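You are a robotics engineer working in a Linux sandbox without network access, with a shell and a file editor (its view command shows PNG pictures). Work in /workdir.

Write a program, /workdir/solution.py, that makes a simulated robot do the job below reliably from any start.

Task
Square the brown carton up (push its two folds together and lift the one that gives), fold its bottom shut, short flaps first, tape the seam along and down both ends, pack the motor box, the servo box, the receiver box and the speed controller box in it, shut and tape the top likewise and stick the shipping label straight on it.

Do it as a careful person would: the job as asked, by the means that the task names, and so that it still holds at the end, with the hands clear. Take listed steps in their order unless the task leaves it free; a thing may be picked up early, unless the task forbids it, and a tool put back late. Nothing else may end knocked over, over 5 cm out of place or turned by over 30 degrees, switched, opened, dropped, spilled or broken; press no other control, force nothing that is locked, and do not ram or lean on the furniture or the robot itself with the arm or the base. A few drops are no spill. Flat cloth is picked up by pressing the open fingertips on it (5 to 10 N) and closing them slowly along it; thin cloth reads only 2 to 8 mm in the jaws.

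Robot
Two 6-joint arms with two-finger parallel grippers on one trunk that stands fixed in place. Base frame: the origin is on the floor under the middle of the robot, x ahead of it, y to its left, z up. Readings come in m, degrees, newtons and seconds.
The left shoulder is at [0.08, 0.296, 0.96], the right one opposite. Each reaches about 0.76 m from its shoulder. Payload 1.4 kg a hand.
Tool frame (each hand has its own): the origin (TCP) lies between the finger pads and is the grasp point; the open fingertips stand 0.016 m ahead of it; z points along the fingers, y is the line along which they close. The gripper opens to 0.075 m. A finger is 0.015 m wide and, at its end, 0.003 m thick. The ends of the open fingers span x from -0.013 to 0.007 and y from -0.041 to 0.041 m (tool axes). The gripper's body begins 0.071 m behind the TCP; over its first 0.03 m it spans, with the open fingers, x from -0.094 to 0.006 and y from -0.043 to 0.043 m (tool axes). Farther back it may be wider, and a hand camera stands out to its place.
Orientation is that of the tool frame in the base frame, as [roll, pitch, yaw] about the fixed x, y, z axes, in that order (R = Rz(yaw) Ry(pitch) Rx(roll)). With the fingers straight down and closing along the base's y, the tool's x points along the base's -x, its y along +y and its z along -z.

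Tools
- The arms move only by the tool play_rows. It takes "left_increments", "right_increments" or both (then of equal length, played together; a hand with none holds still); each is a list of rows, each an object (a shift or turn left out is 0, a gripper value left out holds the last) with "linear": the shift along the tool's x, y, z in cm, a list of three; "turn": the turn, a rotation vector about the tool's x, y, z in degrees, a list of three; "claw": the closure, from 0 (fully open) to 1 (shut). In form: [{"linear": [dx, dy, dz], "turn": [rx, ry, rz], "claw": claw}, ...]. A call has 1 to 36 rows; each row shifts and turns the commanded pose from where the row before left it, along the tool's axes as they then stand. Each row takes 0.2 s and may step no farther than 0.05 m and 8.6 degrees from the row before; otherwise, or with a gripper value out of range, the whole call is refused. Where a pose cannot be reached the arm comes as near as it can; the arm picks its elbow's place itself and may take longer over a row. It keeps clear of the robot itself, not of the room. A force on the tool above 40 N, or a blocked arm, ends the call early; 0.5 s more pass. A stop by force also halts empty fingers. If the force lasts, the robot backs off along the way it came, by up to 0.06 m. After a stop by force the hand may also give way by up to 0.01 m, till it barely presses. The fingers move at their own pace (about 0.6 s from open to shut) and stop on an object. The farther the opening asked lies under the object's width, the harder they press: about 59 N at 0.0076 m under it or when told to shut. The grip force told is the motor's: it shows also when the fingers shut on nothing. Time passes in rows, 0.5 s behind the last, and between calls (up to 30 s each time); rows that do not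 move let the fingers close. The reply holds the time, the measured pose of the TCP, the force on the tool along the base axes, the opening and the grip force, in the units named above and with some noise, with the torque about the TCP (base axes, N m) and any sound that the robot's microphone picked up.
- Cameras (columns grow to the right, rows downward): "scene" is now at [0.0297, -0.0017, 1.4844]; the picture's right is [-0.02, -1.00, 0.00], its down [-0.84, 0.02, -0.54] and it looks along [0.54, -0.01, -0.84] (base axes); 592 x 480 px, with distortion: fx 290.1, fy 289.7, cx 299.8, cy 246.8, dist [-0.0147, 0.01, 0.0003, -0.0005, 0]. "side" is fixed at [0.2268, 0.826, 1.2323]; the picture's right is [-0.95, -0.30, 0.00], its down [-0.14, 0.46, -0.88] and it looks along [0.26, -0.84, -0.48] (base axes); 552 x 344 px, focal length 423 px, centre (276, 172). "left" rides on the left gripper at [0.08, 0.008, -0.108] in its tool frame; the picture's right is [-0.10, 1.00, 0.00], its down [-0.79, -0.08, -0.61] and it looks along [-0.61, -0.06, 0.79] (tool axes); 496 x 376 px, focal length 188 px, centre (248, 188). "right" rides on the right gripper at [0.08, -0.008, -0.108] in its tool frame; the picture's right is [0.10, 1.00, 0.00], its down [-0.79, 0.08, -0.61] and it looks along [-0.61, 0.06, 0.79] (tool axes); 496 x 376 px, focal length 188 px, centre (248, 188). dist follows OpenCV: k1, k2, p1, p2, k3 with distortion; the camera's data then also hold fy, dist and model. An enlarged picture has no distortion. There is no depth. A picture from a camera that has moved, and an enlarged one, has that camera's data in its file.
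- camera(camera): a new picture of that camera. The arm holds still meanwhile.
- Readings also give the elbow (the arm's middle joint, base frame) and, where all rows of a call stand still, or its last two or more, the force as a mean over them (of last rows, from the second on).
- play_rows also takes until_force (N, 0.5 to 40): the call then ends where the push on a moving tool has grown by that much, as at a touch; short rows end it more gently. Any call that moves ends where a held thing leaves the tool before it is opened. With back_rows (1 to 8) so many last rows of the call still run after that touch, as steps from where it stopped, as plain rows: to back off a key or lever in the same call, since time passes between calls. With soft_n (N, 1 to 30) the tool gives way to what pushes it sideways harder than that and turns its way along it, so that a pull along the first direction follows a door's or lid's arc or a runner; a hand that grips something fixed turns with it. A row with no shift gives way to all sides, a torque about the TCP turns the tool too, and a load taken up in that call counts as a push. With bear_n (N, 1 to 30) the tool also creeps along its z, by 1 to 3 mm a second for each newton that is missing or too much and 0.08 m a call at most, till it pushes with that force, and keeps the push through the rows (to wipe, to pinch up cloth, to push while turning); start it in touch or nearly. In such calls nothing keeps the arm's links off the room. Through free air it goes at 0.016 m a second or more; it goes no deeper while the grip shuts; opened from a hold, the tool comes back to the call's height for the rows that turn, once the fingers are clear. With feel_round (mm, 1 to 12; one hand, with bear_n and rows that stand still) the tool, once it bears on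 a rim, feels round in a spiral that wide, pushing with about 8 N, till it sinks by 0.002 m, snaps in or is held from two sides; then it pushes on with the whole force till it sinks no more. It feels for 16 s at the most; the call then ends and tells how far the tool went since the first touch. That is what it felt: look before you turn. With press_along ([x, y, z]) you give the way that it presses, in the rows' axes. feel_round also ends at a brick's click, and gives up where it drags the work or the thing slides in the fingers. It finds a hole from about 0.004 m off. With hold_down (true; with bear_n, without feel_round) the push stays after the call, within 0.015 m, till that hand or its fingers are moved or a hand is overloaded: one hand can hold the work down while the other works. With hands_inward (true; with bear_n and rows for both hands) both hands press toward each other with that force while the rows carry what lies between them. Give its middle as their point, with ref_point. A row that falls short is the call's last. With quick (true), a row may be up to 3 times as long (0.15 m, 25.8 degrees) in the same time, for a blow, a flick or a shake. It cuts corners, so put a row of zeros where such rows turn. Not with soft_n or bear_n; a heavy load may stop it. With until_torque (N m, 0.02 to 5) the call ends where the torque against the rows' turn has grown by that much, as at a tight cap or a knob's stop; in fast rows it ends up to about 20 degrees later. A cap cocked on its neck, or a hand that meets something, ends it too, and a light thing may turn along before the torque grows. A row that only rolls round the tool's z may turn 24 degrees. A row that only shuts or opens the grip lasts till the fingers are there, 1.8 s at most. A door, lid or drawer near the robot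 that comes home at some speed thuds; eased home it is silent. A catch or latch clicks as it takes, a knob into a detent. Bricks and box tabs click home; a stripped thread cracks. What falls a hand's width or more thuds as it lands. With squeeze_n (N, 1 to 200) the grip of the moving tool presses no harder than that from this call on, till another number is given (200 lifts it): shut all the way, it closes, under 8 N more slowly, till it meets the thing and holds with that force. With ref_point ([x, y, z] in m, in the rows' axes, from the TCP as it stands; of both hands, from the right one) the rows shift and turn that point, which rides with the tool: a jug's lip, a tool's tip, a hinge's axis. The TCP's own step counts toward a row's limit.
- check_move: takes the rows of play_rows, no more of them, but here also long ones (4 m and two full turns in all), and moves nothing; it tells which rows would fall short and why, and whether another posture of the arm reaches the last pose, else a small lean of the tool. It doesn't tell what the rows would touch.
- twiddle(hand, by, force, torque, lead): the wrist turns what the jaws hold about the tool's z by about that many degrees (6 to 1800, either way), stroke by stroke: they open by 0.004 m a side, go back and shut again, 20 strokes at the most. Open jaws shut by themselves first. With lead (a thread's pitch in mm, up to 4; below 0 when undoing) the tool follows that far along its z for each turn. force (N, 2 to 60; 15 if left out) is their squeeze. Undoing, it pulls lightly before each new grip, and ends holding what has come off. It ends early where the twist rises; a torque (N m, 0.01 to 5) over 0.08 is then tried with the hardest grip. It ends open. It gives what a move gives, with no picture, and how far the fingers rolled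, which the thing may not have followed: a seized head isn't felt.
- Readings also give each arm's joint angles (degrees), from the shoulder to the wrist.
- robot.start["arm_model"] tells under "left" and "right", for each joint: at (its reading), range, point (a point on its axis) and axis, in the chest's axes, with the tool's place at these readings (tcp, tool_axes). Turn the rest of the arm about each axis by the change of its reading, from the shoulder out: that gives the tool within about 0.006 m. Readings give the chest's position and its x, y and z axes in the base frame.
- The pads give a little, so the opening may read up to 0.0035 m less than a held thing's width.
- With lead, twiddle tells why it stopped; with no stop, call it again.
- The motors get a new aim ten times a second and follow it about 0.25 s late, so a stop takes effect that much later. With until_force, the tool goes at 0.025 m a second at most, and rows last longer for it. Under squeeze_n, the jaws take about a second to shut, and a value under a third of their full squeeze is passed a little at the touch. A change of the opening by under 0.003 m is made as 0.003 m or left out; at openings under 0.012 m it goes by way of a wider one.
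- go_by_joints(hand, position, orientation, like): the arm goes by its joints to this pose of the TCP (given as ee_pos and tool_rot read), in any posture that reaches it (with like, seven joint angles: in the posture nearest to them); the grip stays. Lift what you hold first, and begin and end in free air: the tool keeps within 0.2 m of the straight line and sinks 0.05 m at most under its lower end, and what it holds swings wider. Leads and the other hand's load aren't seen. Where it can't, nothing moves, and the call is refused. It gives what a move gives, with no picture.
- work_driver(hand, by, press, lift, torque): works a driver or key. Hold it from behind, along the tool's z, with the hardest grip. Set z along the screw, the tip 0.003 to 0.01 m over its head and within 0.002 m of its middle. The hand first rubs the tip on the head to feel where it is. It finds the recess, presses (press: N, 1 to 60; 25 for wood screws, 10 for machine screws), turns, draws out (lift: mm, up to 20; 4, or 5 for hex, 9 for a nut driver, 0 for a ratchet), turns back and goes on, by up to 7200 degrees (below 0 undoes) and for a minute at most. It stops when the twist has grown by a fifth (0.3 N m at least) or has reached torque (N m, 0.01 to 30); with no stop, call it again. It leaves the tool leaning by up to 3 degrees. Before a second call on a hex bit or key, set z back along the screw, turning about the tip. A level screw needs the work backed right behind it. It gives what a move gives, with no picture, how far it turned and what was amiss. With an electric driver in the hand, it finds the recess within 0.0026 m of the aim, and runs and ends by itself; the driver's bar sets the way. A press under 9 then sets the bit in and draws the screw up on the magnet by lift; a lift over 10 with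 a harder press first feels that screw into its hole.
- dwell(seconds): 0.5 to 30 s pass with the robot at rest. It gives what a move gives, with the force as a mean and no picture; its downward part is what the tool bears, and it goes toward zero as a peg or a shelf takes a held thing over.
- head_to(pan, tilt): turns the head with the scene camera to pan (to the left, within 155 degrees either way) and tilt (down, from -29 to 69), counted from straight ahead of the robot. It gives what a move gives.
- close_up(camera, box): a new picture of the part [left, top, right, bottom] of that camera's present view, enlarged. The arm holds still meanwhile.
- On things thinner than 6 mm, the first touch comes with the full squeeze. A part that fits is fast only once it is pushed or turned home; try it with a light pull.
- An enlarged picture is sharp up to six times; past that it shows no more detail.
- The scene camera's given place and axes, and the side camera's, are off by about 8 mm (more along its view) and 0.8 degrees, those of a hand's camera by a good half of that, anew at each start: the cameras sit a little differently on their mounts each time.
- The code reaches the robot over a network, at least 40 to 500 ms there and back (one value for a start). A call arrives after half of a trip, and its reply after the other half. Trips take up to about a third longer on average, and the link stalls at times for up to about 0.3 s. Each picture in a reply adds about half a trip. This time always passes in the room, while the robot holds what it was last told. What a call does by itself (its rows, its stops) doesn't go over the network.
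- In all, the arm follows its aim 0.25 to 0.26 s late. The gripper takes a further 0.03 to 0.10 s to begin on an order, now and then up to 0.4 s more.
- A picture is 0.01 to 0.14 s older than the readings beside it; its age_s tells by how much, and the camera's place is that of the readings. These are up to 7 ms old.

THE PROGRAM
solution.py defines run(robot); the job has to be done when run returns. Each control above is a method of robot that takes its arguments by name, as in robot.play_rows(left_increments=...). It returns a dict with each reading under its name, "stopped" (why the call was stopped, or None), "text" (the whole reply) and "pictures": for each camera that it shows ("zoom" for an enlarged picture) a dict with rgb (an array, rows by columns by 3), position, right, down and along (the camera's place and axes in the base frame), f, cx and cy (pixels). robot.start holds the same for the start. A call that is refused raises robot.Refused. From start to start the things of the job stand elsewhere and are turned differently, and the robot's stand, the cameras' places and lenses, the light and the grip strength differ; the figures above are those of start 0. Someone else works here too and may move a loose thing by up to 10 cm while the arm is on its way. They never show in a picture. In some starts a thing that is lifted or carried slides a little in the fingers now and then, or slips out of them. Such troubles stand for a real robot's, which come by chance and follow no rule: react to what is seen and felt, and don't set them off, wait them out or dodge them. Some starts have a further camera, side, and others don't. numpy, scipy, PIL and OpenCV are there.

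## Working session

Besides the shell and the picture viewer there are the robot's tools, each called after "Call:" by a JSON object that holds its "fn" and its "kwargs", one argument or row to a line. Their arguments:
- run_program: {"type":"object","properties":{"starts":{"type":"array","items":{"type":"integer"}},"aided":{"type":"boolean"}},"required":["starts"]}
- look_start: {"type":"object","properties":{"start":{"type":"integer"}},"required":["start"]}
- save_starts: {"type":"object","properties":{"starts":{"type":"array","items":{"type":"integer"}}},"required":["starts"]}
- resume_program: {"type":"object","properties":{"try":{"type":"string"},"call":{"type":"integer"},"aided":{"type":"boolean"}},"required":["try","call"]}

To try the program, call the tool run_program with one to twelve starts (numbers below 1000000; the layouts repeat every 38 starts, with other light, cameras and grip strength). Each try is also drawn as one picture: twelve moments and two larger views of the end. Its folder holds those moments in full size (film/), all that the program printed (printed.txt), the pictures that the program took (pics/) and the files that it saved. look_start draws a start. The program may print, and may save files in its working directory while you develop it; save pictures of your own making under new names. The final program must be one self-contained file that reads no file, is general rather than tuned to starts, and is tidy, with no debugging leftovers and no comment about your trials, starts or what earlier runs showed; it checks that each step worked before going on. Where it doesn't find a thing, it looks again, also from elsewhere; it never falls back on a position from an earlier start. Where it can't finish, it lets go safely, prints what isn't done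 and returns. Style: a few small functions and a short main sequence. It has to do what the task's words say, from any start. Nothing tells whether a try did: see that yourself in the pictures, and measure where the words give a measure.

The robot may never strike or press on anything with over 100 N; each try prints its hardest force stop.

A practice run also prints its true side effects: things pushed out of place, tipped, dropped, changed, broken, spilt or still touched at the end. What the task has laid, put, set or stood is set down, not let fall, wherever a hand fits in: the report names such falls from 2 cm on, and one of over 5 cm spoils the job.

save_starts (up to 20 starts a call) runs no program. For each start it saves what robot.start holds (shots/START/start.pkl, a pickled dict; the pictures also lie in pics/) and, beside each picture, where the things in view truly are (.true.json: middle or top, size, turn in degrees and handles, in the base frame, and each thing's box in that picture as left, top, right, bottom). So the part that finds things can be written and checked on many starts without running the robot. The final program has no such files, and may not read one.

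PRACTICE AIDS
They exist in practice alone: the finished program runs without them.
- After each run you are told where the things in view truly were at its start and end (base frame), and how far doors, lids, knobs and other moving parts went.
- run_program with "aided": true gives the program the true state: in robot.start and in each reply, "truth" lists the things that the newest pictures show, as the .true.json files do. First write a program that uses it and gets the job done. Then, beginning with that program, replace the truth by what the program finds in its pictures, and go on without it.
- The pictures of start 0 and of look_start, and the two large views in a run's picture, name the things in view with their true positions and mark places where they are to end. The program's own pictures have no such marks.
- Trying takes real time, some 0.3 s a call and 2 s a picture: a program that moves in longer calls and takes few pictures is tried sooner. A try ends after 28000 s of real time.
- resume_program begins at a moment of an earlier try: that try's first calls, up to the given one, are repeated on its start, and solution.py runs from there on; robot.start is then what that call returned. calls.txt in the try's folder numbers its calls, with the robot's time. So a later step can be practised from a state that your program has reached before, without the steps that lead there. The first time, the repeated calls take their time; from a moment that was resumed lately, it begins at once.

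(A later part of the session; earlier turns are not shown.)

```bash
cd /workdir; for s in 50 39 43; do echo "=== $s"; cut -c1-150 runs/133_start$s/log.txt | head -48; done
```

```text
=== 50
== 1 get_ready done: call 125, clock 251, cpu 33
   #147 note motor box [ 0.365 -0.345  0.739] [  21. -171.  -46.] 87
Once more, since the servo box is not in the fingers.
   #188 note servo box [ 0.47  -0.33   0.735] [-28. -21. -58.] 62
   #211 note receiver box [ 0.575 -0.345  0.732] [ 143. -134.  -58.] 62
   #234 note speed controller box [ 0.59  -0.24   0.734] [  86. -151.  -56.] -65
== 2 clear_table done: call 240, clock 487, cpu 32
   #248 carton r0 481 77 192 2 |  s0.00 err -55 -228 0 -89 ?
   #249 carton r0 321 -19 179 2 |  s0.02 err -216 -308 0 78 ?
   #258 carton r0 466 146 218 2 |  s0.07 err -118 -94 0 1 ?
   #267 carton r0 442 28 112 2 |  s-0.04 err -264 94 0 -83 ?
   #268 carton r0 342 -95 90 2 |  s0.04 err -337 -23 0 75 ?
   #272 stays? r0 603 -16 197 2 |  s0.02 err -146 -41 0 2 0 flaps 0 0 0 ? 0 0 0 0
   #277 carton r0 416 82 90 2 |  s0.02 err -98 222 0 -43 ?
   #278 carton r0 464 -14 132 2 |  s0.08 err -100 107 0 -1 ?
== 3 lay_straight done: call 285, clock 738, cpu 70
   #286 carton r0 420 37 90 4 |  s0.10 err 2 148 0 1 ?
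   #287 carton r0 420 37 90 4 |  s0.11 err 2 148 0 1 ?
   #306 carton r0 415 146 90 4 |  s0.06 err -4 250 0 1 ?
   #307 carton r0 419 189 89 6 |  s0.10 err 1 293 0 0 ?
   #308 carton r0 419 188 89 6 |  s0.11 err 2 291 0 0 ?
   #315 carton r0 375 81 89 6 |  s0.09 err 0 293 0 -1 ?
   #316 carton r0 375 81 89 6 |  s0.08 err 0 294 0 -1 ?
   #335 carton r0 376 130 90 4 |  s0.06 err 0 342 0 0 ?
   #336 carton r0 379 82 90 2 |  s0.12 err 3 295 0 0 ?
   #337 carton r0 378 82 90 2 |  s0.12 err 2 295 0 0 ?
   #356 carton r0 376 114 90 4 |  s0.06 err 0 327 0 0 ?
   #357 carton r0 378 82 90 2 |  s0.12 err 2 295 0 0 ?
   #358 carton r0 377 82 90 2 |  s0.12 err 2 295 0 0 ?
   #377 carton r0 377 119 90 4 |  s0.06 err 1 332 0 0 ?
   #378 carton r0 378 82 90 2 |  s0.12 err 2 295 0 0 ?
   #379 carton r0 378 82 90 2 |  s0.12 err 2 295 0 0 ?
   #398 carton r0 376 114 90 4 |  s0.06 err 0 327 0 0 ?
   #399 carton r0 378 82 90 2 |  s0.12 err 2 295 0 0 ?
   #400 carton r0 378 82 90 2 |  s0.11 err 2 295 0 0 ?
   #419 carton r0 376 115 90 4 |  s0.06 err 1 327 0 0 ?
   #420 carton r0 378 83 90 2 |  s0.12 err 2 296 0 0 ?
FAILED in square_up call 420 File "solution.py", line 2098, in run | File "solution.py", line 1307, in square_up | File "solution.py", line 996, in pe
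=== 39
== 1 get_ready done: call 129, clock 208, cpu 33
   #131 note servo box [ 0.5891 -0.1806  0.735 ] [-6.  2.  0.] 1
   #132 note receiver box [ 0.6988 -0.1462  0.732 ] [-8.  3.  0.] 1
   #133 note speed controller box [ 0.5442 -0.3765  0.734 ] [-6.  4.  0.] 0
   #135 note servo box [ 0.5891 -0.1806  0.735 ] [-6.  2.  0.] 1
   #136 note receiver box [ 0.6988 -0.1461  0.732 ] [-8.  3.  0.] 1
   #137 note speed controller box [ 0.5449 -0.3765  0.734 ] [-5.  4.  0.] 0
   #151 note motor box [ 0.407 -0.362  0.739] [  15. -176.  -59.] -31
   #154 note servo box [ 0.5891 -0.1806  0.735 ] [-6.  2.  0.] 1
   #155 note receiver box [ 0.6988 -0.1461  0.732 ] [-8.  3.  0.] 1
   #156 note speed controller box [ 0.5442 -0.3765  0.734 ] [-6.  4.  0.] 0
   #158 note servo box [ 0.589  -0.1805  0.735 ] [-6.  3.  0.] 1
   #159 note receiver box [ 0.6988 -0.1461  0.732 ] [-8.  3.  0.] 1
   #160 note speed controller box [ 0.5447 -0.3765  0.734 ] [-5.  4.  0.] 0
   #174 note servo box [ 0.407 -0.437  0.735] [-185. -254.  -61.] -87
   #178 note receiver box [ 0.6988 -0.1462  0.732 ] [-8.  3.  0.] 0
   #179 note speed controller box [ 0.5449 -0.3765  0.734 ] [-5.  4.  0.] 0
   #182 note receiver box [ 0.6988 -0.1462  0.732 ] [-8.  3.  0.] 0
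   #183 note speed controller box [ 0.5447 -0.3765  0.734 ] [-5.  4.  0.] 0
   #197 note receiver box [ 0.632 -0.332  0.732] [ -68. -173.  -57.] -16
   #201 note receiver box [ 0.6275 -0.3396  0.732 ] [-8.  5.  0.] 1
   #202 note speed controller box [ 0.5449 -0.3765  0.734 ] [-5.  4.  0.] 0
== 2 clear_table done: call 202, clock 313, cpu 15
== 3 lay_straight done: call 210, clock 348, cpu 3
   #211 carton r0 448 11 95 2 |  s0.16 err -1 1 0 -1 ?
   #212 carton r0 448 12 95 2 |  s0.16 err -1 1 0 -1 ?
   #231 carton r0 444 64 94 87 |  s0.15 err 0 0 0 -1 ?
== 4 square_up done: call 231, clock 418, cpu 7
   #232 carton r0 444 64 94 87 |  s0.14 err -1 0 0 -1 ?
Once more, since the left hand cannot reach [0.53 0.08 1.  ].
FAILED in stand_up call 239 File "solution.py", line 2081, in move | File "solution.py", line 677, in move | File "solution.py", line 661, in order | 
=== 43
== 1 get_ready done: call 124, clock 210, cpu 31
   #146 note motor box [ 0.359 -0.389  0.739] [-154. -176.  -60.] -74
   #169 note servo box [ 0.269 -0.374  0.735] [  15. -218.  -60.] -3
   #193 note receiver box [ 0.464 -0.419  0.732] [  83. -261.  -60.] -87
   #220 note speed controller box [ 0.539 -0.344  0.734] [ 92.  -3. -60.] -47
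   #236 note speed controller box [0.4904 0.3528 0.734 ] [-51. 697.   0.] -55
   #251 note speed controller box [0.4903 0.3528 0.734 ] [-51. 697.   0.] -55
   #266 note speed controller box [0.4904 0.3531 0.734 ] [-51. 697.   0.] -55
   #281 note speed controller box [0.4905 0.3533 0.734 ] [-50. 697.   0.] -55
   #296 note speed controller box [0.4903 0.3528 0.734 ] [-51. 697.   0.] -55
   #311 note speed controller box [0.4903 0.3527 0.734 ] [-51. 697.   0.] -55
   #326 note speed controller box [0.4905 0.3526 0.734 ] [-50. 697.   0.] -55
   #341 note speed controller box [0.4904 0.3532 0.734 ] [-51. 697.   0.] -55
   #356 note speed controller box [0.4903 0.3528 0.734 ] [-51. 697.   0.] -55
   #377 note speed controller box [ 0.553  -0.3532  0.734 ] [12. -9.  0.] -1
   #392 note speed controller box [0.4903 0.3528 0.734 ] [-51. 697.   0.] -55
FAILED in clear_table call 392 File "solution.py", line 2098, in run | File "solution.py", line 1175, in clear_table | File "solution.py", line 996, i
```

```bash
cd /workdir; echo === 55; sed -n '/== 12 /,$p' runs/133_start55/log.txt | cut -c1-170 | head -50; echo === 75; sed -n '/== 7 /,$p' runs/133_start75/log.txt | grep -v "roller (0.1\|heard: rip" | cut -c1-150 | head -100
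```

```text
=== 55
== 12 spread_long_flaps done: call 394, clock 1054, cpu 8
   #401 carton r270 383 -6 91 90 | -57 -57 s0.15 err 0 2 0 -1 ?
   #402 note speed controller box [ 0.3947 -0.4513  0.734 ] [-0.  6.  0.] 1
   #403 note speed controller box [ 0.3947 -0.4513  0.734 ] [-0.  6.  0.] 1
   #428 carton r270 382 -5 92 92 | -63 -54 s0.14 err -1 2 0 0 ?
   #436 pack right hand out of reach, approached as far as the arm can: row 3 (row 3: the arm would meet the robot's body; short by 0.004 m and
Once more, since a hand was stopped.
   #443 carton r270 382 -5 92 92 | -60 -54 s0.15 err -1 1 0 0 ?
   #451 pack right hand out of reach, approached as far as the arm can: row 3 (row 3: the arm would meet the robot's body; short by 0.006 m and
Once more, since a hand was stopped.
   #459 carton r270 382 -5 92 92 | -60 -57 s0.14 err -1 1 0 0 ?
   #467 pack right hand out of reach, approached as far as the arm can: row 3 (row 3: the arm would meet the robot's body; short by 0.01 m and 
Once more, since a hand was stopped.
   #474 carton r270 382 -5 92 92 | -60 -54 s0.14 err -1 1 0 0 ?
   #482 pack right hand out of reach, approached as far as the arm can: row 3 (row 3: the arm would meet the robot's body; short by 0.008 m and
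Once more, since a hand was stopped.
FAILED in pack call 486 File "solution.py", line 2098, in run | File "solution.py", line 1889, in pack | File "solution.py", line 996, in persist | raise Trouble(what) | 
=== 75
== 7 ready_gun done: call 269, clock 682, cpu 0
   #270 carton r90 409 27 94 88 | 0 -3 s0.17 err 1 0 1 0 ?
   #271 carton r90 409 28 94 88 |  s0.18 err 1 1 1 0 ?
   #280 carton r90 428 78 38 92 |  s0.13 err 0 0 1 1 ?
   #294 carton r90 428 81 38 90 | 60 54 s0.14 err 1 1 1 0 ?
== 8 fold_long_flaps done: call 294, clock 785, cpu 18
   #295 carton r90 428 81 38 90 |  s0.14 err 1 1 1 0 ?
   #298 carton r90 428 81 38 90 |  s0.15 err 1 1 1 0 ?
   #300 carton r90 428 81 38 90 | 51 54 s0.14 err 1 1 1 0 ?
   #301 carton r90 428 81 38 90 |  s0.14 err 1 1 1 0 ?
   #304 handle 0 4 0 ('err', '5 -2 0', 0.5)
   #310 gun in hand 64 -19 10
   #314 gun in hand 64 -20 10
   #314 carton r90 433 71 37 90 |  s0.08 err 0 0 1 1 0 flaps 90 89 90 90 ? ? ? 1
   #318 roller (-0.14, -0.04, -8) at -140 -3 -40 al -8 shift 0 2 gap 22
   #319 roller (-0.116, -0.04, -8, 5) at -115 -1 -41 al -8 shift 0 3 gap 22
   #320 roller (-0.12, -0.004, -8, 6.5) at -113 -2 -7 al -8 shift 5 5 gap 22
   #321 roller (-0.096, 0.024, -6) at -87 4 24 al -6 shift 5 2 gap 22
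   #322 roller (-0.094, 0.012, -6, 0, 2) at -87 5 14 al -6 shift 5 -1 gap 22
   #323 roller (-0.091, 0.012, -6, 0, 9.5) at -85 -3 11 al -6 shift 5 1 gap 22
   #324 roller (-0.063, 0.012, -2, 0, 9.5) at -63 0 10 al -1 shift 5 1 gap 22
   #326 roller (-0.005, 0.012, 8, 0, 9.5) at -8 -5 10 al 9 shift 5 4 gap 22
   #327 roller (0.055, 0.012, 25, 0, 8) at 56 0 9 al 26 shift 5 4 gap 22
   #328 gun in hand 70 -24 1
   #328 carton r90 431 73 37 90 |  s0.10 err 1 1 1 1 0 flaps 90 90 90 90 ? 2 ? ?
   #331 roller (0.085, 0.012, 47, 0, 2) at 96 4 9 al 46 shift 5 1 gap 22
   #340 tape_seam heard: snap
   #349 note tape gun [0.3256 0.486  0.749 ] [-157.  372. -311.] 76
   #351 carton r90 440 78 37 90 |  s0.11 err 1 1 1 0 ?
   #355 bare 3 of 3
   #358 carton r90 440 78 36 90 |  s0.11 err 1 0 1 -1 ?
   #360 carton r90 440 78 37 90 |  s0.11 err 1 1 1 0 ?
   #369 carton r90 423 78 36 90 |  s0.09 err 1 0 1 -1 ?
   #372 handle 0 4 0 ('err', '4 -2 0', 0.1)
   #378 gun in hand 63 -19 8
   #382 gun in hand 63 -20 7
   #382 carton r90 423 78 36 90 |  s0.08 err 1 0 1 -1 0 flaps 90 90 90 90 ? ? ? 1
   #386 roller (-0.14, -0.04, -8) at -139 -3 -38 al -8 shift 0 2 gap 22
   #387 roller (-0.116, -0.04, -8, 5) at -114 0 -38 al -8 shift 0 2 gap 22
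   #388 roller (-0.12, -0.004, -8, 6.5) at -106 -4 -5 al -9 shift 6 5 gap 22
   #389 roller (-0.096, 0.024, -6) at -88 4 25 al -6 shift 6 3 gap 22
   #390 roller (-0.094, 0.012, -6, 0, 2) at -86 0 13 al -6 shift 6 3 gap 22
   #391 roller (-0.091, 0.012, -6, 0, 9.5) at -84 -2 10 al -6 shift 6 4 gap 22
   #392 roller (-0.063, 0.012, -2, 0, 9.5) at -64 -1 10 al -1 shift 6 5 gap 22
   #394 roller (-0.005, 0.012, 8, 0, 9.5) at -8 -1 9 al 10 shift 6 6 gap 22
   #395 roller (0.055, 0.012, 25, 0, 8) at 58 1 9 al 26 shift 6 5 gap 22
   #396 gun in hand 69 -23 0
   #396 carton r90 426 82 36 90 |  s0.08 err 1 0 1 0 0 flaps 90 90 90 90 ? 2 ? ?
   #399 roller (0.085, 0.012, 47, 0, 2) at 101 6 9 al 45 shift 6 1 gap 22
   #408 tape_seam heard: snap
   #417 note tape gun [0.3256 0.486  0.749 ] [-151.  363. -311.] 76
   #419 carton r90 436 86 36 90 |  s0.10 err 1 1 1 0 ?
   #423 bare 3 of 3
   #426 carton r90 436 86 36 90 |  s0.10 err 1 1 1 0 ?
   #428 carton r90 436 86 36 90 |  s0.10 err 1 1 1 0 ?
   #438 carton r90 422 78 37 90 |  s0.10 err 1 1 1 0 ?
   #441 handle 0 4 0 ('err', '5 -2 0', 0.5)
   #447 gun in hand 63 -19 9
   #451 gun in hand 63 -19 9
   #451 carton r90 421 79 37 90 |  s0.08 err 0 0 1 0 0 flaps 90 90 90 90 ? ? ? 1
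   #455 roller (-0.14, -0.04, -8) at -141 -4 -37 al -8 shift 0 3 gap 22
   #456 roller (-0.116, -0.04, -8, 5) at -114 -1 -36 al -8 shift 0 3 gap 22
   #457 roller (-0.12, -0.004, -8, 6.5) at -108 -3 -3 al -8 shift 6 5 gap 22
   #458 roller (-0.096, 0.024, -6) at -88 4 28 al -6 shift 6 3 gap 22
   #459 roller (-0.094, 0.012, -6, 0, 2) at -89 -1 14 al -6 shift 6 4 gap 22
   #460 roller (-0.091, 0.012, -6, 0, 9.5) at -86 -5 11 al -6 shift 6 7 gap 22
   #461 roller (-0.063, 0.012, -2, 0, 9.5) at -65 0 10 al -1 shift 6 7 gap 22
   #463 roller (-0.005, 0.012, 8, 0, 9.5) at -11 -1 9 al 10 shift 6 8 gap 22
   #464 roller (0.055, 0.012, 25, 0, 8) at 55 1 9 al 26 shift 6 7 gap 22
   #465 gun in hand 69 -23 1
   #465 carton r90 422 80 37 90 |  s0.08 err 1 0 1 0 0 flaps 90 90 90 90 ? 1 ? ?
   #468 roller (0.085, 0.012, 47, 0, 2) at 97 7 9 al 46 shift 6 2 gap 22
   #478 tape_seam heard: snap
   #487 note tape gun [0.3256 0.486  0.749 ] [-148.  365. -311.] 76
   #490 carton r90 432 86 37 90 |  s0.10 err 1 1 1 0 ?
   #494 bare 3 of 3
   #497 carton r90 432 86 37 90 |  s0.10 err 0 1 1 0 ?
   #499 carton r90 432 86 37 90 |  s0.10 err 0 1 1 0 ?
   #502 handle -1 4 0 ('err', '4 -2 0', 0.7)
   #508 gun in hand 63 -19 9
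   #512 gun in hand 63 -19 9
   #512 carton r90 431 86 37 90 |  s0.08 err 0 0 1 0 0 flaps 90 90 90 90 ? ? ? 1
   #516 roller (-0.14, -0.04, -8) at -136 -2 -42 al -8 shift 0 1 gap 22
   #517 roller (-0.116, -0.04, -8, 5) at -107 0 -41 al -9 shift 0 2 gap 22
   #518 roller (-0.12, -0.004, -8, 6.5) at -90 -6 -10 al -10 shift 13 6 gap 22
   #519 roller (-0.096, 0.024, -6) at -79 7 24 al -7 shift 13 1 gap 22
   #520 roller (-0.094, 0.012, -6, 0, 2) at -85 -3 7 al -5 shift 13 3 gap 22
   #521 tape_seam heard: snap
   #521 roller (-0.091, 0.012, -6, 0, 9.5) at -92 -49 -32 al -3 shift 13 11 gap 22
   #522 roller (-0.063, 0.012, -2, 0, 9.5) at -89 -47 -35 al 5 shift 13 19 gap 22
   #532 note tape gun [0.3256 0.486  0.749 ] [ -0.   4. -97.] 0
   #534 carton r90 461 116 31 90 |  s0.08 err 1 1 1 0 ?
   #535 carton r90 461 116 31 88 |  s0.07 err 3 2 1 0 ?
   #540 bare 3 of 3
   #544 carton r90 461 116 31 88 |  s0.08 err 3 2 1 0 ?
   #545 carton r90 462 116 31 88 |  s0.07 err 3 2 1 0 ?
   #547 carton r90 461 116 32 88 |  s0.07 err 2 2 1 1 ?
   #548 carton r90 459 115 31 90 |  s0.06 err -2 0 1 0 ?
Once more, since the left hand cannot reach [0.58 0.2  0.9 ].
   #551 carton r90 461 116 31 88 |  s0.07 err 2 2 1 0 ?
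```

```bash
cd /workdir; wc -l src/*.py; cat /tmp/lib.py; cat src/look.py
```

```text
   152 src/base.py
    85 src/body.py
   202 src/boxes.py
    33 src/carton.py
    76 src/dev.py
   119 src/dev_old.py
   370 src/fold.py
   130 src/harness.py
    90 src/label.py
   217 src/look.py
   191 src/rig.py
   295 src/see.py
    34 src/steps.py
   344 src/tape.py
    75 src/vision0.py
  2413 total
exec(open('/workdir/tools/common.py').read())
def get(run,s):
    A,L=pickle.load(open('/workdir/runs/%03d_start%d/album.pkl'%(run,s),'rb'))
    for a in A: a['pic']['rgb']=cv2.imdecode(a['pic']['rgb'],1)[...,::-1].copy(); a['pic']['shown']=cv2.imdecode(a['pic']['shown'],0)
    return A,L
def sheet(ims,cols=4,w=400):
    ims=[Image.fromarray(i) if isinstance(i,np.ndarray) else i for i in ims]
    montage([i.resize((w,int(w*i.size[1]/i.size[0]))) for i in ims],'/workdir/v/b.png',cols,1)
import types
def rig_of(run,s,k):
    snap=pickle.load(open('/workdir/runs/%03d_start%d/snap%02d.pkl'%(run,s,k),'rb'))
    rig=Rig.__new__(Rig); rig.__dict__.update(snap['rig'])
    rep={}
    for h in HANDS:
        p,R=pose_at(h,AWAY); rep[h+'_ee_pos']=p; rep[h+'_tool_rot']=Rotation.from_matrix(R).as_euler('xyz',degrees=True); rep[h+'_finger_gap']=0
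    rig.reply=rep; return rig
for f in ('boxes','fold','tape','label'): exec(open('/workdir/src/%s.py'%f).read())


def panel_block(panel):
    middle, u, v = panel
    return middle, np.column_stack([unit(u), unit(v), unit(np.cross(u, v))]), vec(np.linalg.norm(u), np.linalg.norm(v), 0.002)


def note(rig, name, found):
    """Remembers where a thing is, and the blocks that the arms must keep out of."""
    rig.seen[name] = found
    if name == "tape gun":
        rig.things[name] = [(found[0] + found[1] @ middle, found[1], half) for middle, half in GUN_BLOCKS]
    elif name == "label":
        rig.things["feeder"] = [(found[0] + found[1] @ vec(0.015, 0, -0.037), found[1], vec(0.073, 0.06, 0.039))]
    else:
        rig.things[name] = [found]
    return found


def park(rig, hands=HANDS):
    for hand in hands:
        if np.abs(joints_for(hand, *rig.pose(hand)) - AWAY).max() > 8:
            rig.travel(hand, pose_at(hand, AWAY))


def table_views(rig):
    park(rig)
    return [rig.picture("scene", vec(x, y, TABLE), 0.36) for x, y in ((0.43, -0.22), (0.47, 0.1), (0.47, 0.45))]


def other_views(rig):
    """Pictures of the whole table, from the head and then from each hand."""
    yield from table_views(rig)
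    for x, y in itertools.product((0.3, 0.68), (-0.3, -0.05, 0.2, 0.5)):
        yield rig.picture("scene", vec(x, y, TABLE), 0.26)
    for hand, y in itertools.product(HANDS, (0.35, 0.1)):
        rig.travel(hand, (vec(0.3, y * SIDE[hand], 1.02), rot(Y, -20) @ DOWN))
        pic = rig.picture(hand)
        park(rig)
        yield pic


def find(rig, name, pictures=None):
    """Looks for the gun, the label or a box: in the pictures given or where it was last, and then elsewhere."""
    spot = {"tape gun": spot_gun, "label": spot_label}.get(name, lambda pic: spot_box(pic, name))
    if pictures is None:
        pictures = [rig.picture("scene", rig.things.get(name, [rig.seen[name]])[0][0], 0.24 if name == "tape gun" else 0.16)]
    for pic in itertools.chain(pictures, other_views(rig)):
        found = spot(pic)
        # what seems to lie behind the instruction card is a drawing on it
        if found is not None and clearance(np.linspace([*pic["position"], 0], [*found[0], 0], 200), rig.things["card"]) > -0.005:
            return note(rig, name, found)
    raise Trouble("the %s is not to be seen" % name)


def note_carton(rig, x, roll):
    rig.carton, rig.roll = x, roll
    rig.things["carton"] = [panel_block(panel) for panel in carton_panels(x, roll)]


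def carton_edges(rig, reach):
    place = vec(*rig.carton[:2], TABLE + 0.05)
    return Edges(rig.picture("scene", place, 0.26 + reach / 2), place)


def fit_carton(rig, edges, reach, turn, free=(), rolls=None):
    """How well the carton's edges are borne out, with its values and roll, for the best fit near those expected."""
    def moved(x, way):
        # a lying carton is fitted by its upper wall, which is best seen, so that this stays in place as the shear is tried
        return np.r_[x[:2] + way * (roll == 0) * 0.075 * cosd(x[3]) * vec(cosd(x[2]), sind(x[2])), x[2:]]

    def shape(x):
        return carton_panels(moved(x, 1), roll)
    starts, fits = [rig.carton.copy() for _ in range(4 if free else 1)], []
    for (index, values), k in itertools.product(free, (1, 2, 3)):
        starts[k][index] = values[(len(values) - 1) * (k - 1) * 2 // 5]
    for roll in rolls or [rig.roll]:
        x, score, share = edges.fit(shape, [moved(x, -1) for x in starts], reach, turn, free)
        if free and roll == 0 and x[3] > 40:
            x = edges.fit(shape, [np.r_[x[:3], spot_shear(edges.pic, x), x[4:]]], 0.01, 2)[0]
        fits.append((score, share, moved(x, 1), roll))
    return max(fits, key=lambda f: f[0])[1:]


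def find_carton(rig, free=(), rolls=None):
    """Looks at the carton with the arms out of the way. free: index and trial values of its shear or flaps."""
    park(rig)
    if rig.carton[3] > 60 and all(index != 3 for index, _ in free):
        free = [(3, np.arange(86, 95, 2) if rig.carton[4:6].min() > 85 else np.arange(56, 111, 2)), *free]
    fits = []
    for reach, turn, enough in ((0.04, 15, 0.09), (0.15, 50, 0.065), (0.25, 90, 0.05)):
        fits.append(fit_carton(rig, carton_edges(rig, reach), reach, turn, free, rolls))
        share, x, roll = max(fits, key=lambda f: f[0])
        if share > enough and (reach > 0.04 or np.linalg.norm(x[:2] - rig.carton[:2]) < 0.03):
            note_carton(rig, x, roll)
            return x
    raise Trouble("the carton does not stand as it should")


def follow_carton(rig, reach):
    """Looks at the carton past the arms, and tells how far it has shifted."""
    before, edges = rig.carton, carton_edges(rig, reach)
    near, far = fit_carton(rig, edges, 0.01, 4), fit_carton(rig, edges, reach, 10)
    share, x, roll = far if far[0] > max(1.5 * near[0], 0.03) else near
    if share > 0.025:
        note_carton(rig, x, roll)
    return np.linalg.norm(rig.carton[:2] - before[:2])


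def survey(rig):
    pictures = table_views(rig)
    table = next(filter(None, (spot_table(rig.picture("scene", vec(0.5, 0.1, TABLE), half)) for half in (0.8, 0.7, 0.9))), None)
    if table is None:
        raise Trouble("the table and its instruction card are not to be seen")
    rig.edges, rig.things["card"] = table[0], [table[1]]
    for name in ("tape gun", "label", *BOXES):
        find(rig, name, pictures)
    middle = vec(0.47, 0.1, TABLE)
    note_carton(rig, Edges(pictures[1], middle).fit(lambda x: carton_panels(x, 0), [np.r_[middle[:2], 90, 2, np.zeros(8)]], 0.17, 180)[0], 0)
    rig.things["bench"] = side_bench(*rig.edges[:2])
    rig.things.pop("unknown", None)


def fingertip_misfit(pic, pose, gap, pixels):
    """In millimetres."""
    tips = pose[0] + ((FINGER[:4].mean(axis=0) + gap / 2 * Y) * [(1, -1, 1), (1, 1, 1)]) @ pose[1].T
    return ((project(pic, tips) - pixels) * 1000 * pixel_size(pic, pose[0])).ravel()


def show_fingers(rig, hand):
    """Shows the open fingers to the head camera in many postures, and sets the hand's own camera by them."""
    sightings = []
    for posture in SHOWN:
        rig.travel(hand, pose_at(hand, vec(*posture)), opening=OPEN)
        pose, gap = rig.pose(hand), rig.gap(hand)
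        pic = rig.picture("scene", pose[0], 0.11)
        pixels = spot_fingertips(pic, pose, gap, 36)
        if pixels is not None:
            sightings.append((hand, rig.posture(hand, rig.read(hand)), pic, gap, pixels))
        if not rig.mount[hand].any():
            own = rig.picture(hand, pose[0] + pose[1] @ TIP, 0.065)
            pixels = spot_fingertips(own, pose, gap, 14)
            if pixels is not None:
                rig.mount[hand] = least_squares(lambda e: np.r_[fingertip_misfit(remounted(own, e, pose, pose), pose, gap, pixels) / 0.3,
                                                                e / CAMERA_DOUBT * 2], np.zeros(6)).x
    park(rig, [hand])
    if len(sightings) < 7:
        raise Trouble("the %s fingers are not to be seen" % hand)
    return sightings


def adjust(rig, sightings, touches):
    """Fits the head camera's place and the arms' errors to the fingertips seen and the table felt."""
    def misfit(x):
        error = dict(zip(HANDS, x[6:].reshape(2, 9)))
        seen = [fingertip_misfit(remounted(pic, x[:6]), true_pose(hand, q, error[hand]), *rest) for hand, q, pic, *rest in sightings]
        felt = [1000 * (lowest(true_pose(hand, q, error[hand])) - height) for hand, q, height in touches]
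        usual = [1000 * (true_pose(hand, q + sag(hand, q), error[hand])[0] - pose_at(hand, q)[0]) - USUAL_SHIFT for hand in HANDS for q in [USUAL]]
        return np.r_[np.ravel(seen) / 0.6, np.ravel(felt) / 0.6, np.ravel(usual) / 2.5, x / np.r_[CAMERA_DOUBT, ARM_DOUBT, ARM_DOUBT]]
    x = least_squares(misfit, np.zeros(24), method="lm").x
    x = least_squares(misfit, x, loss="soft_l1", f_scale=2, max_nfev=8).x
    rig.mount["scene"], rig.error = x[:6], dict(zip(HANDS, x[6:].reshape(2, 9)))


def lowest(pose):
    """The height of the lowest corner of the shut fingertips."""
    return pose[0][2] + (np.vstack([FINGER[:4], FINGER[:4] * (1, -1, 1)]) @ pose[1][2]).min()


def table_spots(rig, wish, edge=0.04):
    """Places on the table, the nearest to a wish first."""
    front, right, left = rig.edges
    spots = np.array(list(itertools.product(np.arange(front + edge, 0.66, 0.015), np.arange(right + edge, left - edge, 0.015), [TABLE])))
    return spots[np.argsort(np.linalg.norm(spots[:, :2] - wish[:2], axis=1))]


def feel_down(rig, hand, pose, first):
    """Lowers the hand in small steps from so far over a pose till it bears on something. Tells how far the arm has given."""
    rig.move({hand: [up(pose, first)]})
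    idle = rig.force(hand)[2]
    for height in np.arange(first - 0.0025, -0.026, -0.0025):
        if rig.reply["stopped"]:
            break
        rig.move({hand: [up(pose, height)]})
        if rig.force(hand)[2] > idle + 8:
            return 0.0012 * (rig.force(hand)[2] - idle) * np.sum((pose[0][:2] - (0.06, 0.3 * SIDE[hand])) ** 2)
    raise Trouble("the table is not to be felt")


def touch_table(rig, hand, wish):
    """Sets the shut fingertips lightly on a free spot of the table. Tells the posture and the height that it stands for."""
    for spot in table_spots(rig, wish):
        pose = at(spot, rot(Z, heading(spot - vec(0.06, 0.3 * SIDE[hand], 0))) @ rot(Y, -120 * max(wish[0] - 0.4, 0)) @ DOWN)
        if rig.ease(hand, [pose, up(pose, 0.05)], 0, ["table"]) > 0.03:
            rig.travel(hand, up(pose, 0.05), opening=0)
            give = feel_down(rig, hand, pose, 0.018)
            touch = hand, rig.posture(hand, rig.read(hand)), TABLE - give
            rig.move({hand: [up(pose, 0.05)]})
            return [touch]
    return []


def calibrate(rig):
    rig.reply = rig.robot.head_to(pan=10, tilt=55)
    rig.things["unknown"] = UNKNOWN
    park(rig)
    rig.view = rig.picture("scene")
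    sightings = [sighting for hand in HANDS for sighting in show_fingers(rig, hand)]
    adjust(rig, sightings, [])
    survey(rig)
    touches = []
    for hand in HANDS:
        touches += touch_table(rig, hand, vec(0.3, 0.33 * SIDE[hand])) + touch_table(rig, hand, vec(0.58, 0.15 * SIDE[hand]))
        park(rig, [hand])
    adjust(rig, sightings, touches)
    survey(rig)
    rig.ready = True
```

```bash
cd /workdir; cat src/boxes.py
```

```text
def back_off(rig):
    """Takes both hands away from whatever they touch."""
    for hand in HANDS:
        p, R = rig.pose(hand)
        ways = [(p + d, R) for d in (0.05 * unit(Z - R[:, 2]), 0.04 * Z, -0.04 * R[:, 2])]
        if rig.room(hand)(rig.joints(hand, (p, R)))[0] < 0.02:
            rig.move({hand: [max(ways, key=lambda pose: rig.ease(hand, [pose]))]}, step=0.015)


def persist(rig, done, act, what, tries=4):
    """Acts till a thing is seen to be done."""
    for attempt in range(tries + 1):
        try:
            if done():
                return
            if attempt < tries:
                act()
        except Trouble as trouble:
            print("Once more, since %s." % trouble)
            let_go(rig)
    raise Trouble(what)


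def let_go(rig):
    """Backs off, and puts what a hand still holds back where it came from."""
    back_off(rig)
    for hand in list(rig.taken):
        if rig.gap(hand) > 0.005:
            set_down(rig, hand, rig.taken[hand])
        release(rig, hand, 0)


def must(rig, ways, **options):
    if not rig.move(ways, **options):
        raise Trouble("a hand was stopped")


def box_grip(block, lean, along=0.0, tilt=0.0):
    middle, axes, half = block
    return at(middle + (half[2] - 0.015) * Z + along * axes[:, 0], axes @ rot(X, tilt) @ rot(Y, -lean) @ DOWN)


def box_balls(block):
    middle, axes, half = block
    return np.column_stack([middle + np.vstack([CUBE, CUBE * (0, 1, 1)]) * (half - 0.01) @ axes.T, np.full(16, 0.012)])


def grip_ease(rig, hand, name, block, *way, spare=0.0):
    """The room and the reach that a hand has at a box, even if this lies so much farther off."""
    pose = box_grip(block, *way)
    over = pose[0] + 0.07 * Z + spare * unit(pose[0] - vec(0.06, 0.3 * SIDE[hand], TABLE)), pose[1]
    return rig.ease(hand, [up(pose, 0.002), up(pose, 0.03), over], 2 * block[2][1] + 0.02, [name, OTHER[hand]])


def best_grip(rig, hand, name, block, ways=None):
    """The easiest way (heading, lean, offset, tilt) for a hand to take a box, or None. A box taken askew turns in the jaws."""
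    middle, axes, half = block
    skews, spare = ([0], 0.006) if ways else ([0, -14, 14, -28, 28], 0.0)
    ways = ways or [(lean, along, tilt) for tilt in (0, -10, 10, -20, 20) for along in (0, 0.02 - half[0]) for lean in (0, 10, 20, 30, 40, 45, 50)]
    best, found = -9, None
    for way, skew, turn in itertools.product(ways, skews, (0, 180)):
        cost = way[0] / 400 - 10 * way[1] + abs(way[2]) / 40 + abs(skew) / 50
        if 1 - cost > best and (way[1] == 0 or abs(skew) < 20):
            room = grip_ease(rig, hand, name, (middle, axes @ rot(Z, turn + skew), half), *way, spare=spare)
            if room > 0.001 and min(room / 0.007, 1) - cost > best:
                best, found = min(room / 0.007, 1) - cost, (heading(axes[:, 0]) + turn + skew, *way)
    return found


def take_box(rig, hand, name, yaw, *way):
    """Picks a box up, after a last look with the hand's own camera."""
    middle, axes, half = rig.seen[name]
    rig.travel(hand, up(box_grip((middle, rot(Z, yaw), half), *way), 0.07 - way[0] / 2000), opening=min(2 * half[1] + 0.024, OPEN))
    found = refit_box(rig.picture(hand, middle, 0.12), name, rig.seen[name])
    block = found and (found[0], rot(Z, yaw) @ axes.T @ found[1], half)
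    if found is None or grip_ease(rig, hand, name, block, *way) < -0.008:
        raise Trouble("the %s has been moved" % name)
    pose, held, balls = box_grip(block, *way), box_grip(block, *way[:2]), box_balls(block)
    pick_up(rig, hand, name, pose, np.column_stack([(balls[:, :3] - held[0]) @ held[1], balls[:, 3]]), 2 * half[1] - 0.001, GENTLE)
    must(rig, {hand: [up(pose, 0.06)]}, step=0.02)
    check_hold(rig, hand, name, *way[:2], 0.02)


def check_hold(rig, hand, name, lean, along, slack):
    """Looks at the box in the fingers, and tells how far along its length it lies from where it should."""
    (p, R), half = rig.pose(hand), rig.seen[name][2]
    place, turn = box_grip((np.zeros(3), LEVEL, half), lean, along)
    axes = R @ turn.T
    slide = spot_slide(rig.picture(hand), name, (p - axes @ place, axes, half))
    if slide is None or abs(slide) > slack:
        raise Trouble("the %s lies badly in the fingers" % name)
    return slide


def release(rig, hand, by):
    rig.weight[hand], rig.load[hand] = (0.0, TIP), ()
    rig.taken.pop(hand, None)
    rig.grip(hand, min(rig.gap(hand) + by, OPEN), squeeze_n=FULL)


def set_down(rig, hand, pose):
    rig.travel(hand, up(pose, 0.07), [up(pose, 0.03)])
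    rig.settle({hand: up(pose, 0.03)})
    rig.move({hand: [up(rig.aim(hand), -0.03)]}, step=0.012)
    release(rig, hand, 0.016)
    rig.move({hand: [up(rig.aim(hand), 0.07)]}, step=0.025)


def pick_up(rig, hand, name, pose, balls, width, squeeze):
    """Comes down on a thing from just over it, and grips it. balls: its shape in the tool's axes."""
    must(rig, {hand: [up(pose, 0.04)]})
    rig.settle({hand: up(pose, 0.04)})
    must(rig, {hand: [up(rig.aim(hand), -0.04)]}, step=0.012, until_force=20)
    rig.grip(hand, 0, squeeze_n=squeeze)
    if abs(rig.gap(hand) - width) > 0.008:
        release(rig, hand, 0.02)
        raise Trouble("the %s is not in the fingers" % name)
    rig.things.pop(name, None)
    rig.load[hand], rig.taken[hand] = balls, pose


def free_spots(rig, hand, name, wish, suits):
    """Blocks where the hand can set a box down with room round it, and the lean that it needs, the nearest to a wish first."""
    half = rig.seen[name][2]
    others = [block for other, parts in rig.things.items() if other not in (name, "table") for block in parts]
    for spot in table_spots(rig, wish, 0.035):
        if clearance(np.r_[spot + 0.02 * Z, half[1]][None], others) > 0.02:
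            pan = heading(spot - vec(0.06, 0.3 * SIDE[hand], 0))
            for turn in (0, -30, 30, -60, 60):
                block = spot + half[2] * Z, rot(Z, pan + turn), half
                if clearance(box_balls(block), others) > 0.02 and suits(block):
                    yield block


def shift_box(rig, name, wishes):
    """Moves a box on the table. wishes: a hand, where it would best put the box, and a test of the place, in the order preferred."""
    for (hand, wish, suits), ways in itertools.product(wishes, (None, [(40, 0.0, 0)])):
        grip = best_grip(rig, hand, name, rig.seen[name], ways)
        for block in free_spots(rig, hand, name, wish, suits) if grip else ():
            if grip_ease(rig, hand, name, block, *grip[1:3]) > 0.001:
                park(rig, [OTHER[hand]])
                take_box(rig, hand, name, *grip)
                set_down(rig, hand, box_grip(block, *grip[1:3]))
                return note(rig, name, block)


def rolling_place(rig):
    return vec(max(0.405, rig.edges[0] + 0.085), 0.03)


def squaring_room(rig, x, but=()):
    """The room and the reach that are left when the flat carton is squared at a place."""
    tips = min(rig.ease(hand, [pose], 0, ["table", "carton", OTHER[hand], *but]) for hand, pose in fold_tips(x, 0.02).items())
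    farthest = rig.joints("right", at(vec(*x[:2], TABLE + 0.094) + 0.11 * rot(Z, x[2]) @ X, rot(Z, x[2] - 90) @ rot(X, 35) @ DOWN))
    fixed = rig.things["feeder"] + rig.things["tape gun"] + rig.things["card"]
    return min(tips, leeway(farthest[None]), clearance(np.column_stack([flat_rim(x), np.zeros(len(flat_rim(x)))]), fixed))


def flat_goal(rig):
    """The values of the flat carton at the nearest place where it can be squared."""
    near = max(0.355, rig.edges[0] + 0.075)
    goals = [np.r_[x, y, 90, rig.carton[3:]] for x in np.arange(near, max(near, 0.42) + 0.001, 0.01) for y in np.arange(-0.08, 0.09, 0.01)]
    return max(goals, key=lambda x: min(squaring_room(rig, x, BOXES), 0.022) - 0.02 * np.linalg.norm(x[:2] - rig.carton[:2]))


def flat_rim(x):
    grid = np.array(list(itertools.product(np.linspace(-0.18, 0.18, 10), np.linspace(-0.127, 0.127, 8), [0])))
    return vec(x[0], x[1], TABLE + 0.004) + grid @ rot(Z, x[2]).T


def work_space(rig):
    """Blocks that the carton and the hands need on the table."""
    goal = flat_goal(rig)
    way = [rig.carton + (goal - rig.carton) * t for t in np.linspace(0.25, 1, 4)]
    blocks = [(vec(*x[:2], TABLE), rot(Z, x[2]), vec(0.19, 0.135, 0.1)) for x in way]
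    blocks.append((vec(goal[0] + 0.025, goal[1] - 0.215, TABLE), LEVEL, vec(0.095, 0.11, 0.1)))
    return blocks + [(vec(*place, TABLE), rot(Z, t), vec(0.175, 0.075, 0.1)) for t in (0, 45, 90, 135) for place in (rolling_place(rig), rig.station)]


def clear_table(rig):
    """Moves the boxes that are in the way, or that only the left hand reaches, to the right."""
    def in_reach(block, name, ways=None):
        return best_grip(rig, "right", name, block, ways or [(lean, 0.0, 0) for lean in (10, 30, 50)])

    def aside(block, by=0.0):
        return clearance(box_balls(block), space) > by

    def astray():
        park(rig)
        blocks = {name: find(rig, name) for name in BOXES}
        return [name for name, block in blocks.items() if not aside(block) or not best_grip(rig, "right", name, block)]

    def shift():
        for name in astray():
            if shift_box(rig, name, [("right", vec(0.36, -0.34), lambda block: aside(block, 0.012) and in_reach(block, name)),
                                     ("left", vec(0.45, -0.2), lambda block: in_reach(block, name))]):
                return
    choose_station(rig)
    space = work_space(rig)
    persist(rig, lambda: not astray(), shift, "there is no room for the carton", 9)
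```

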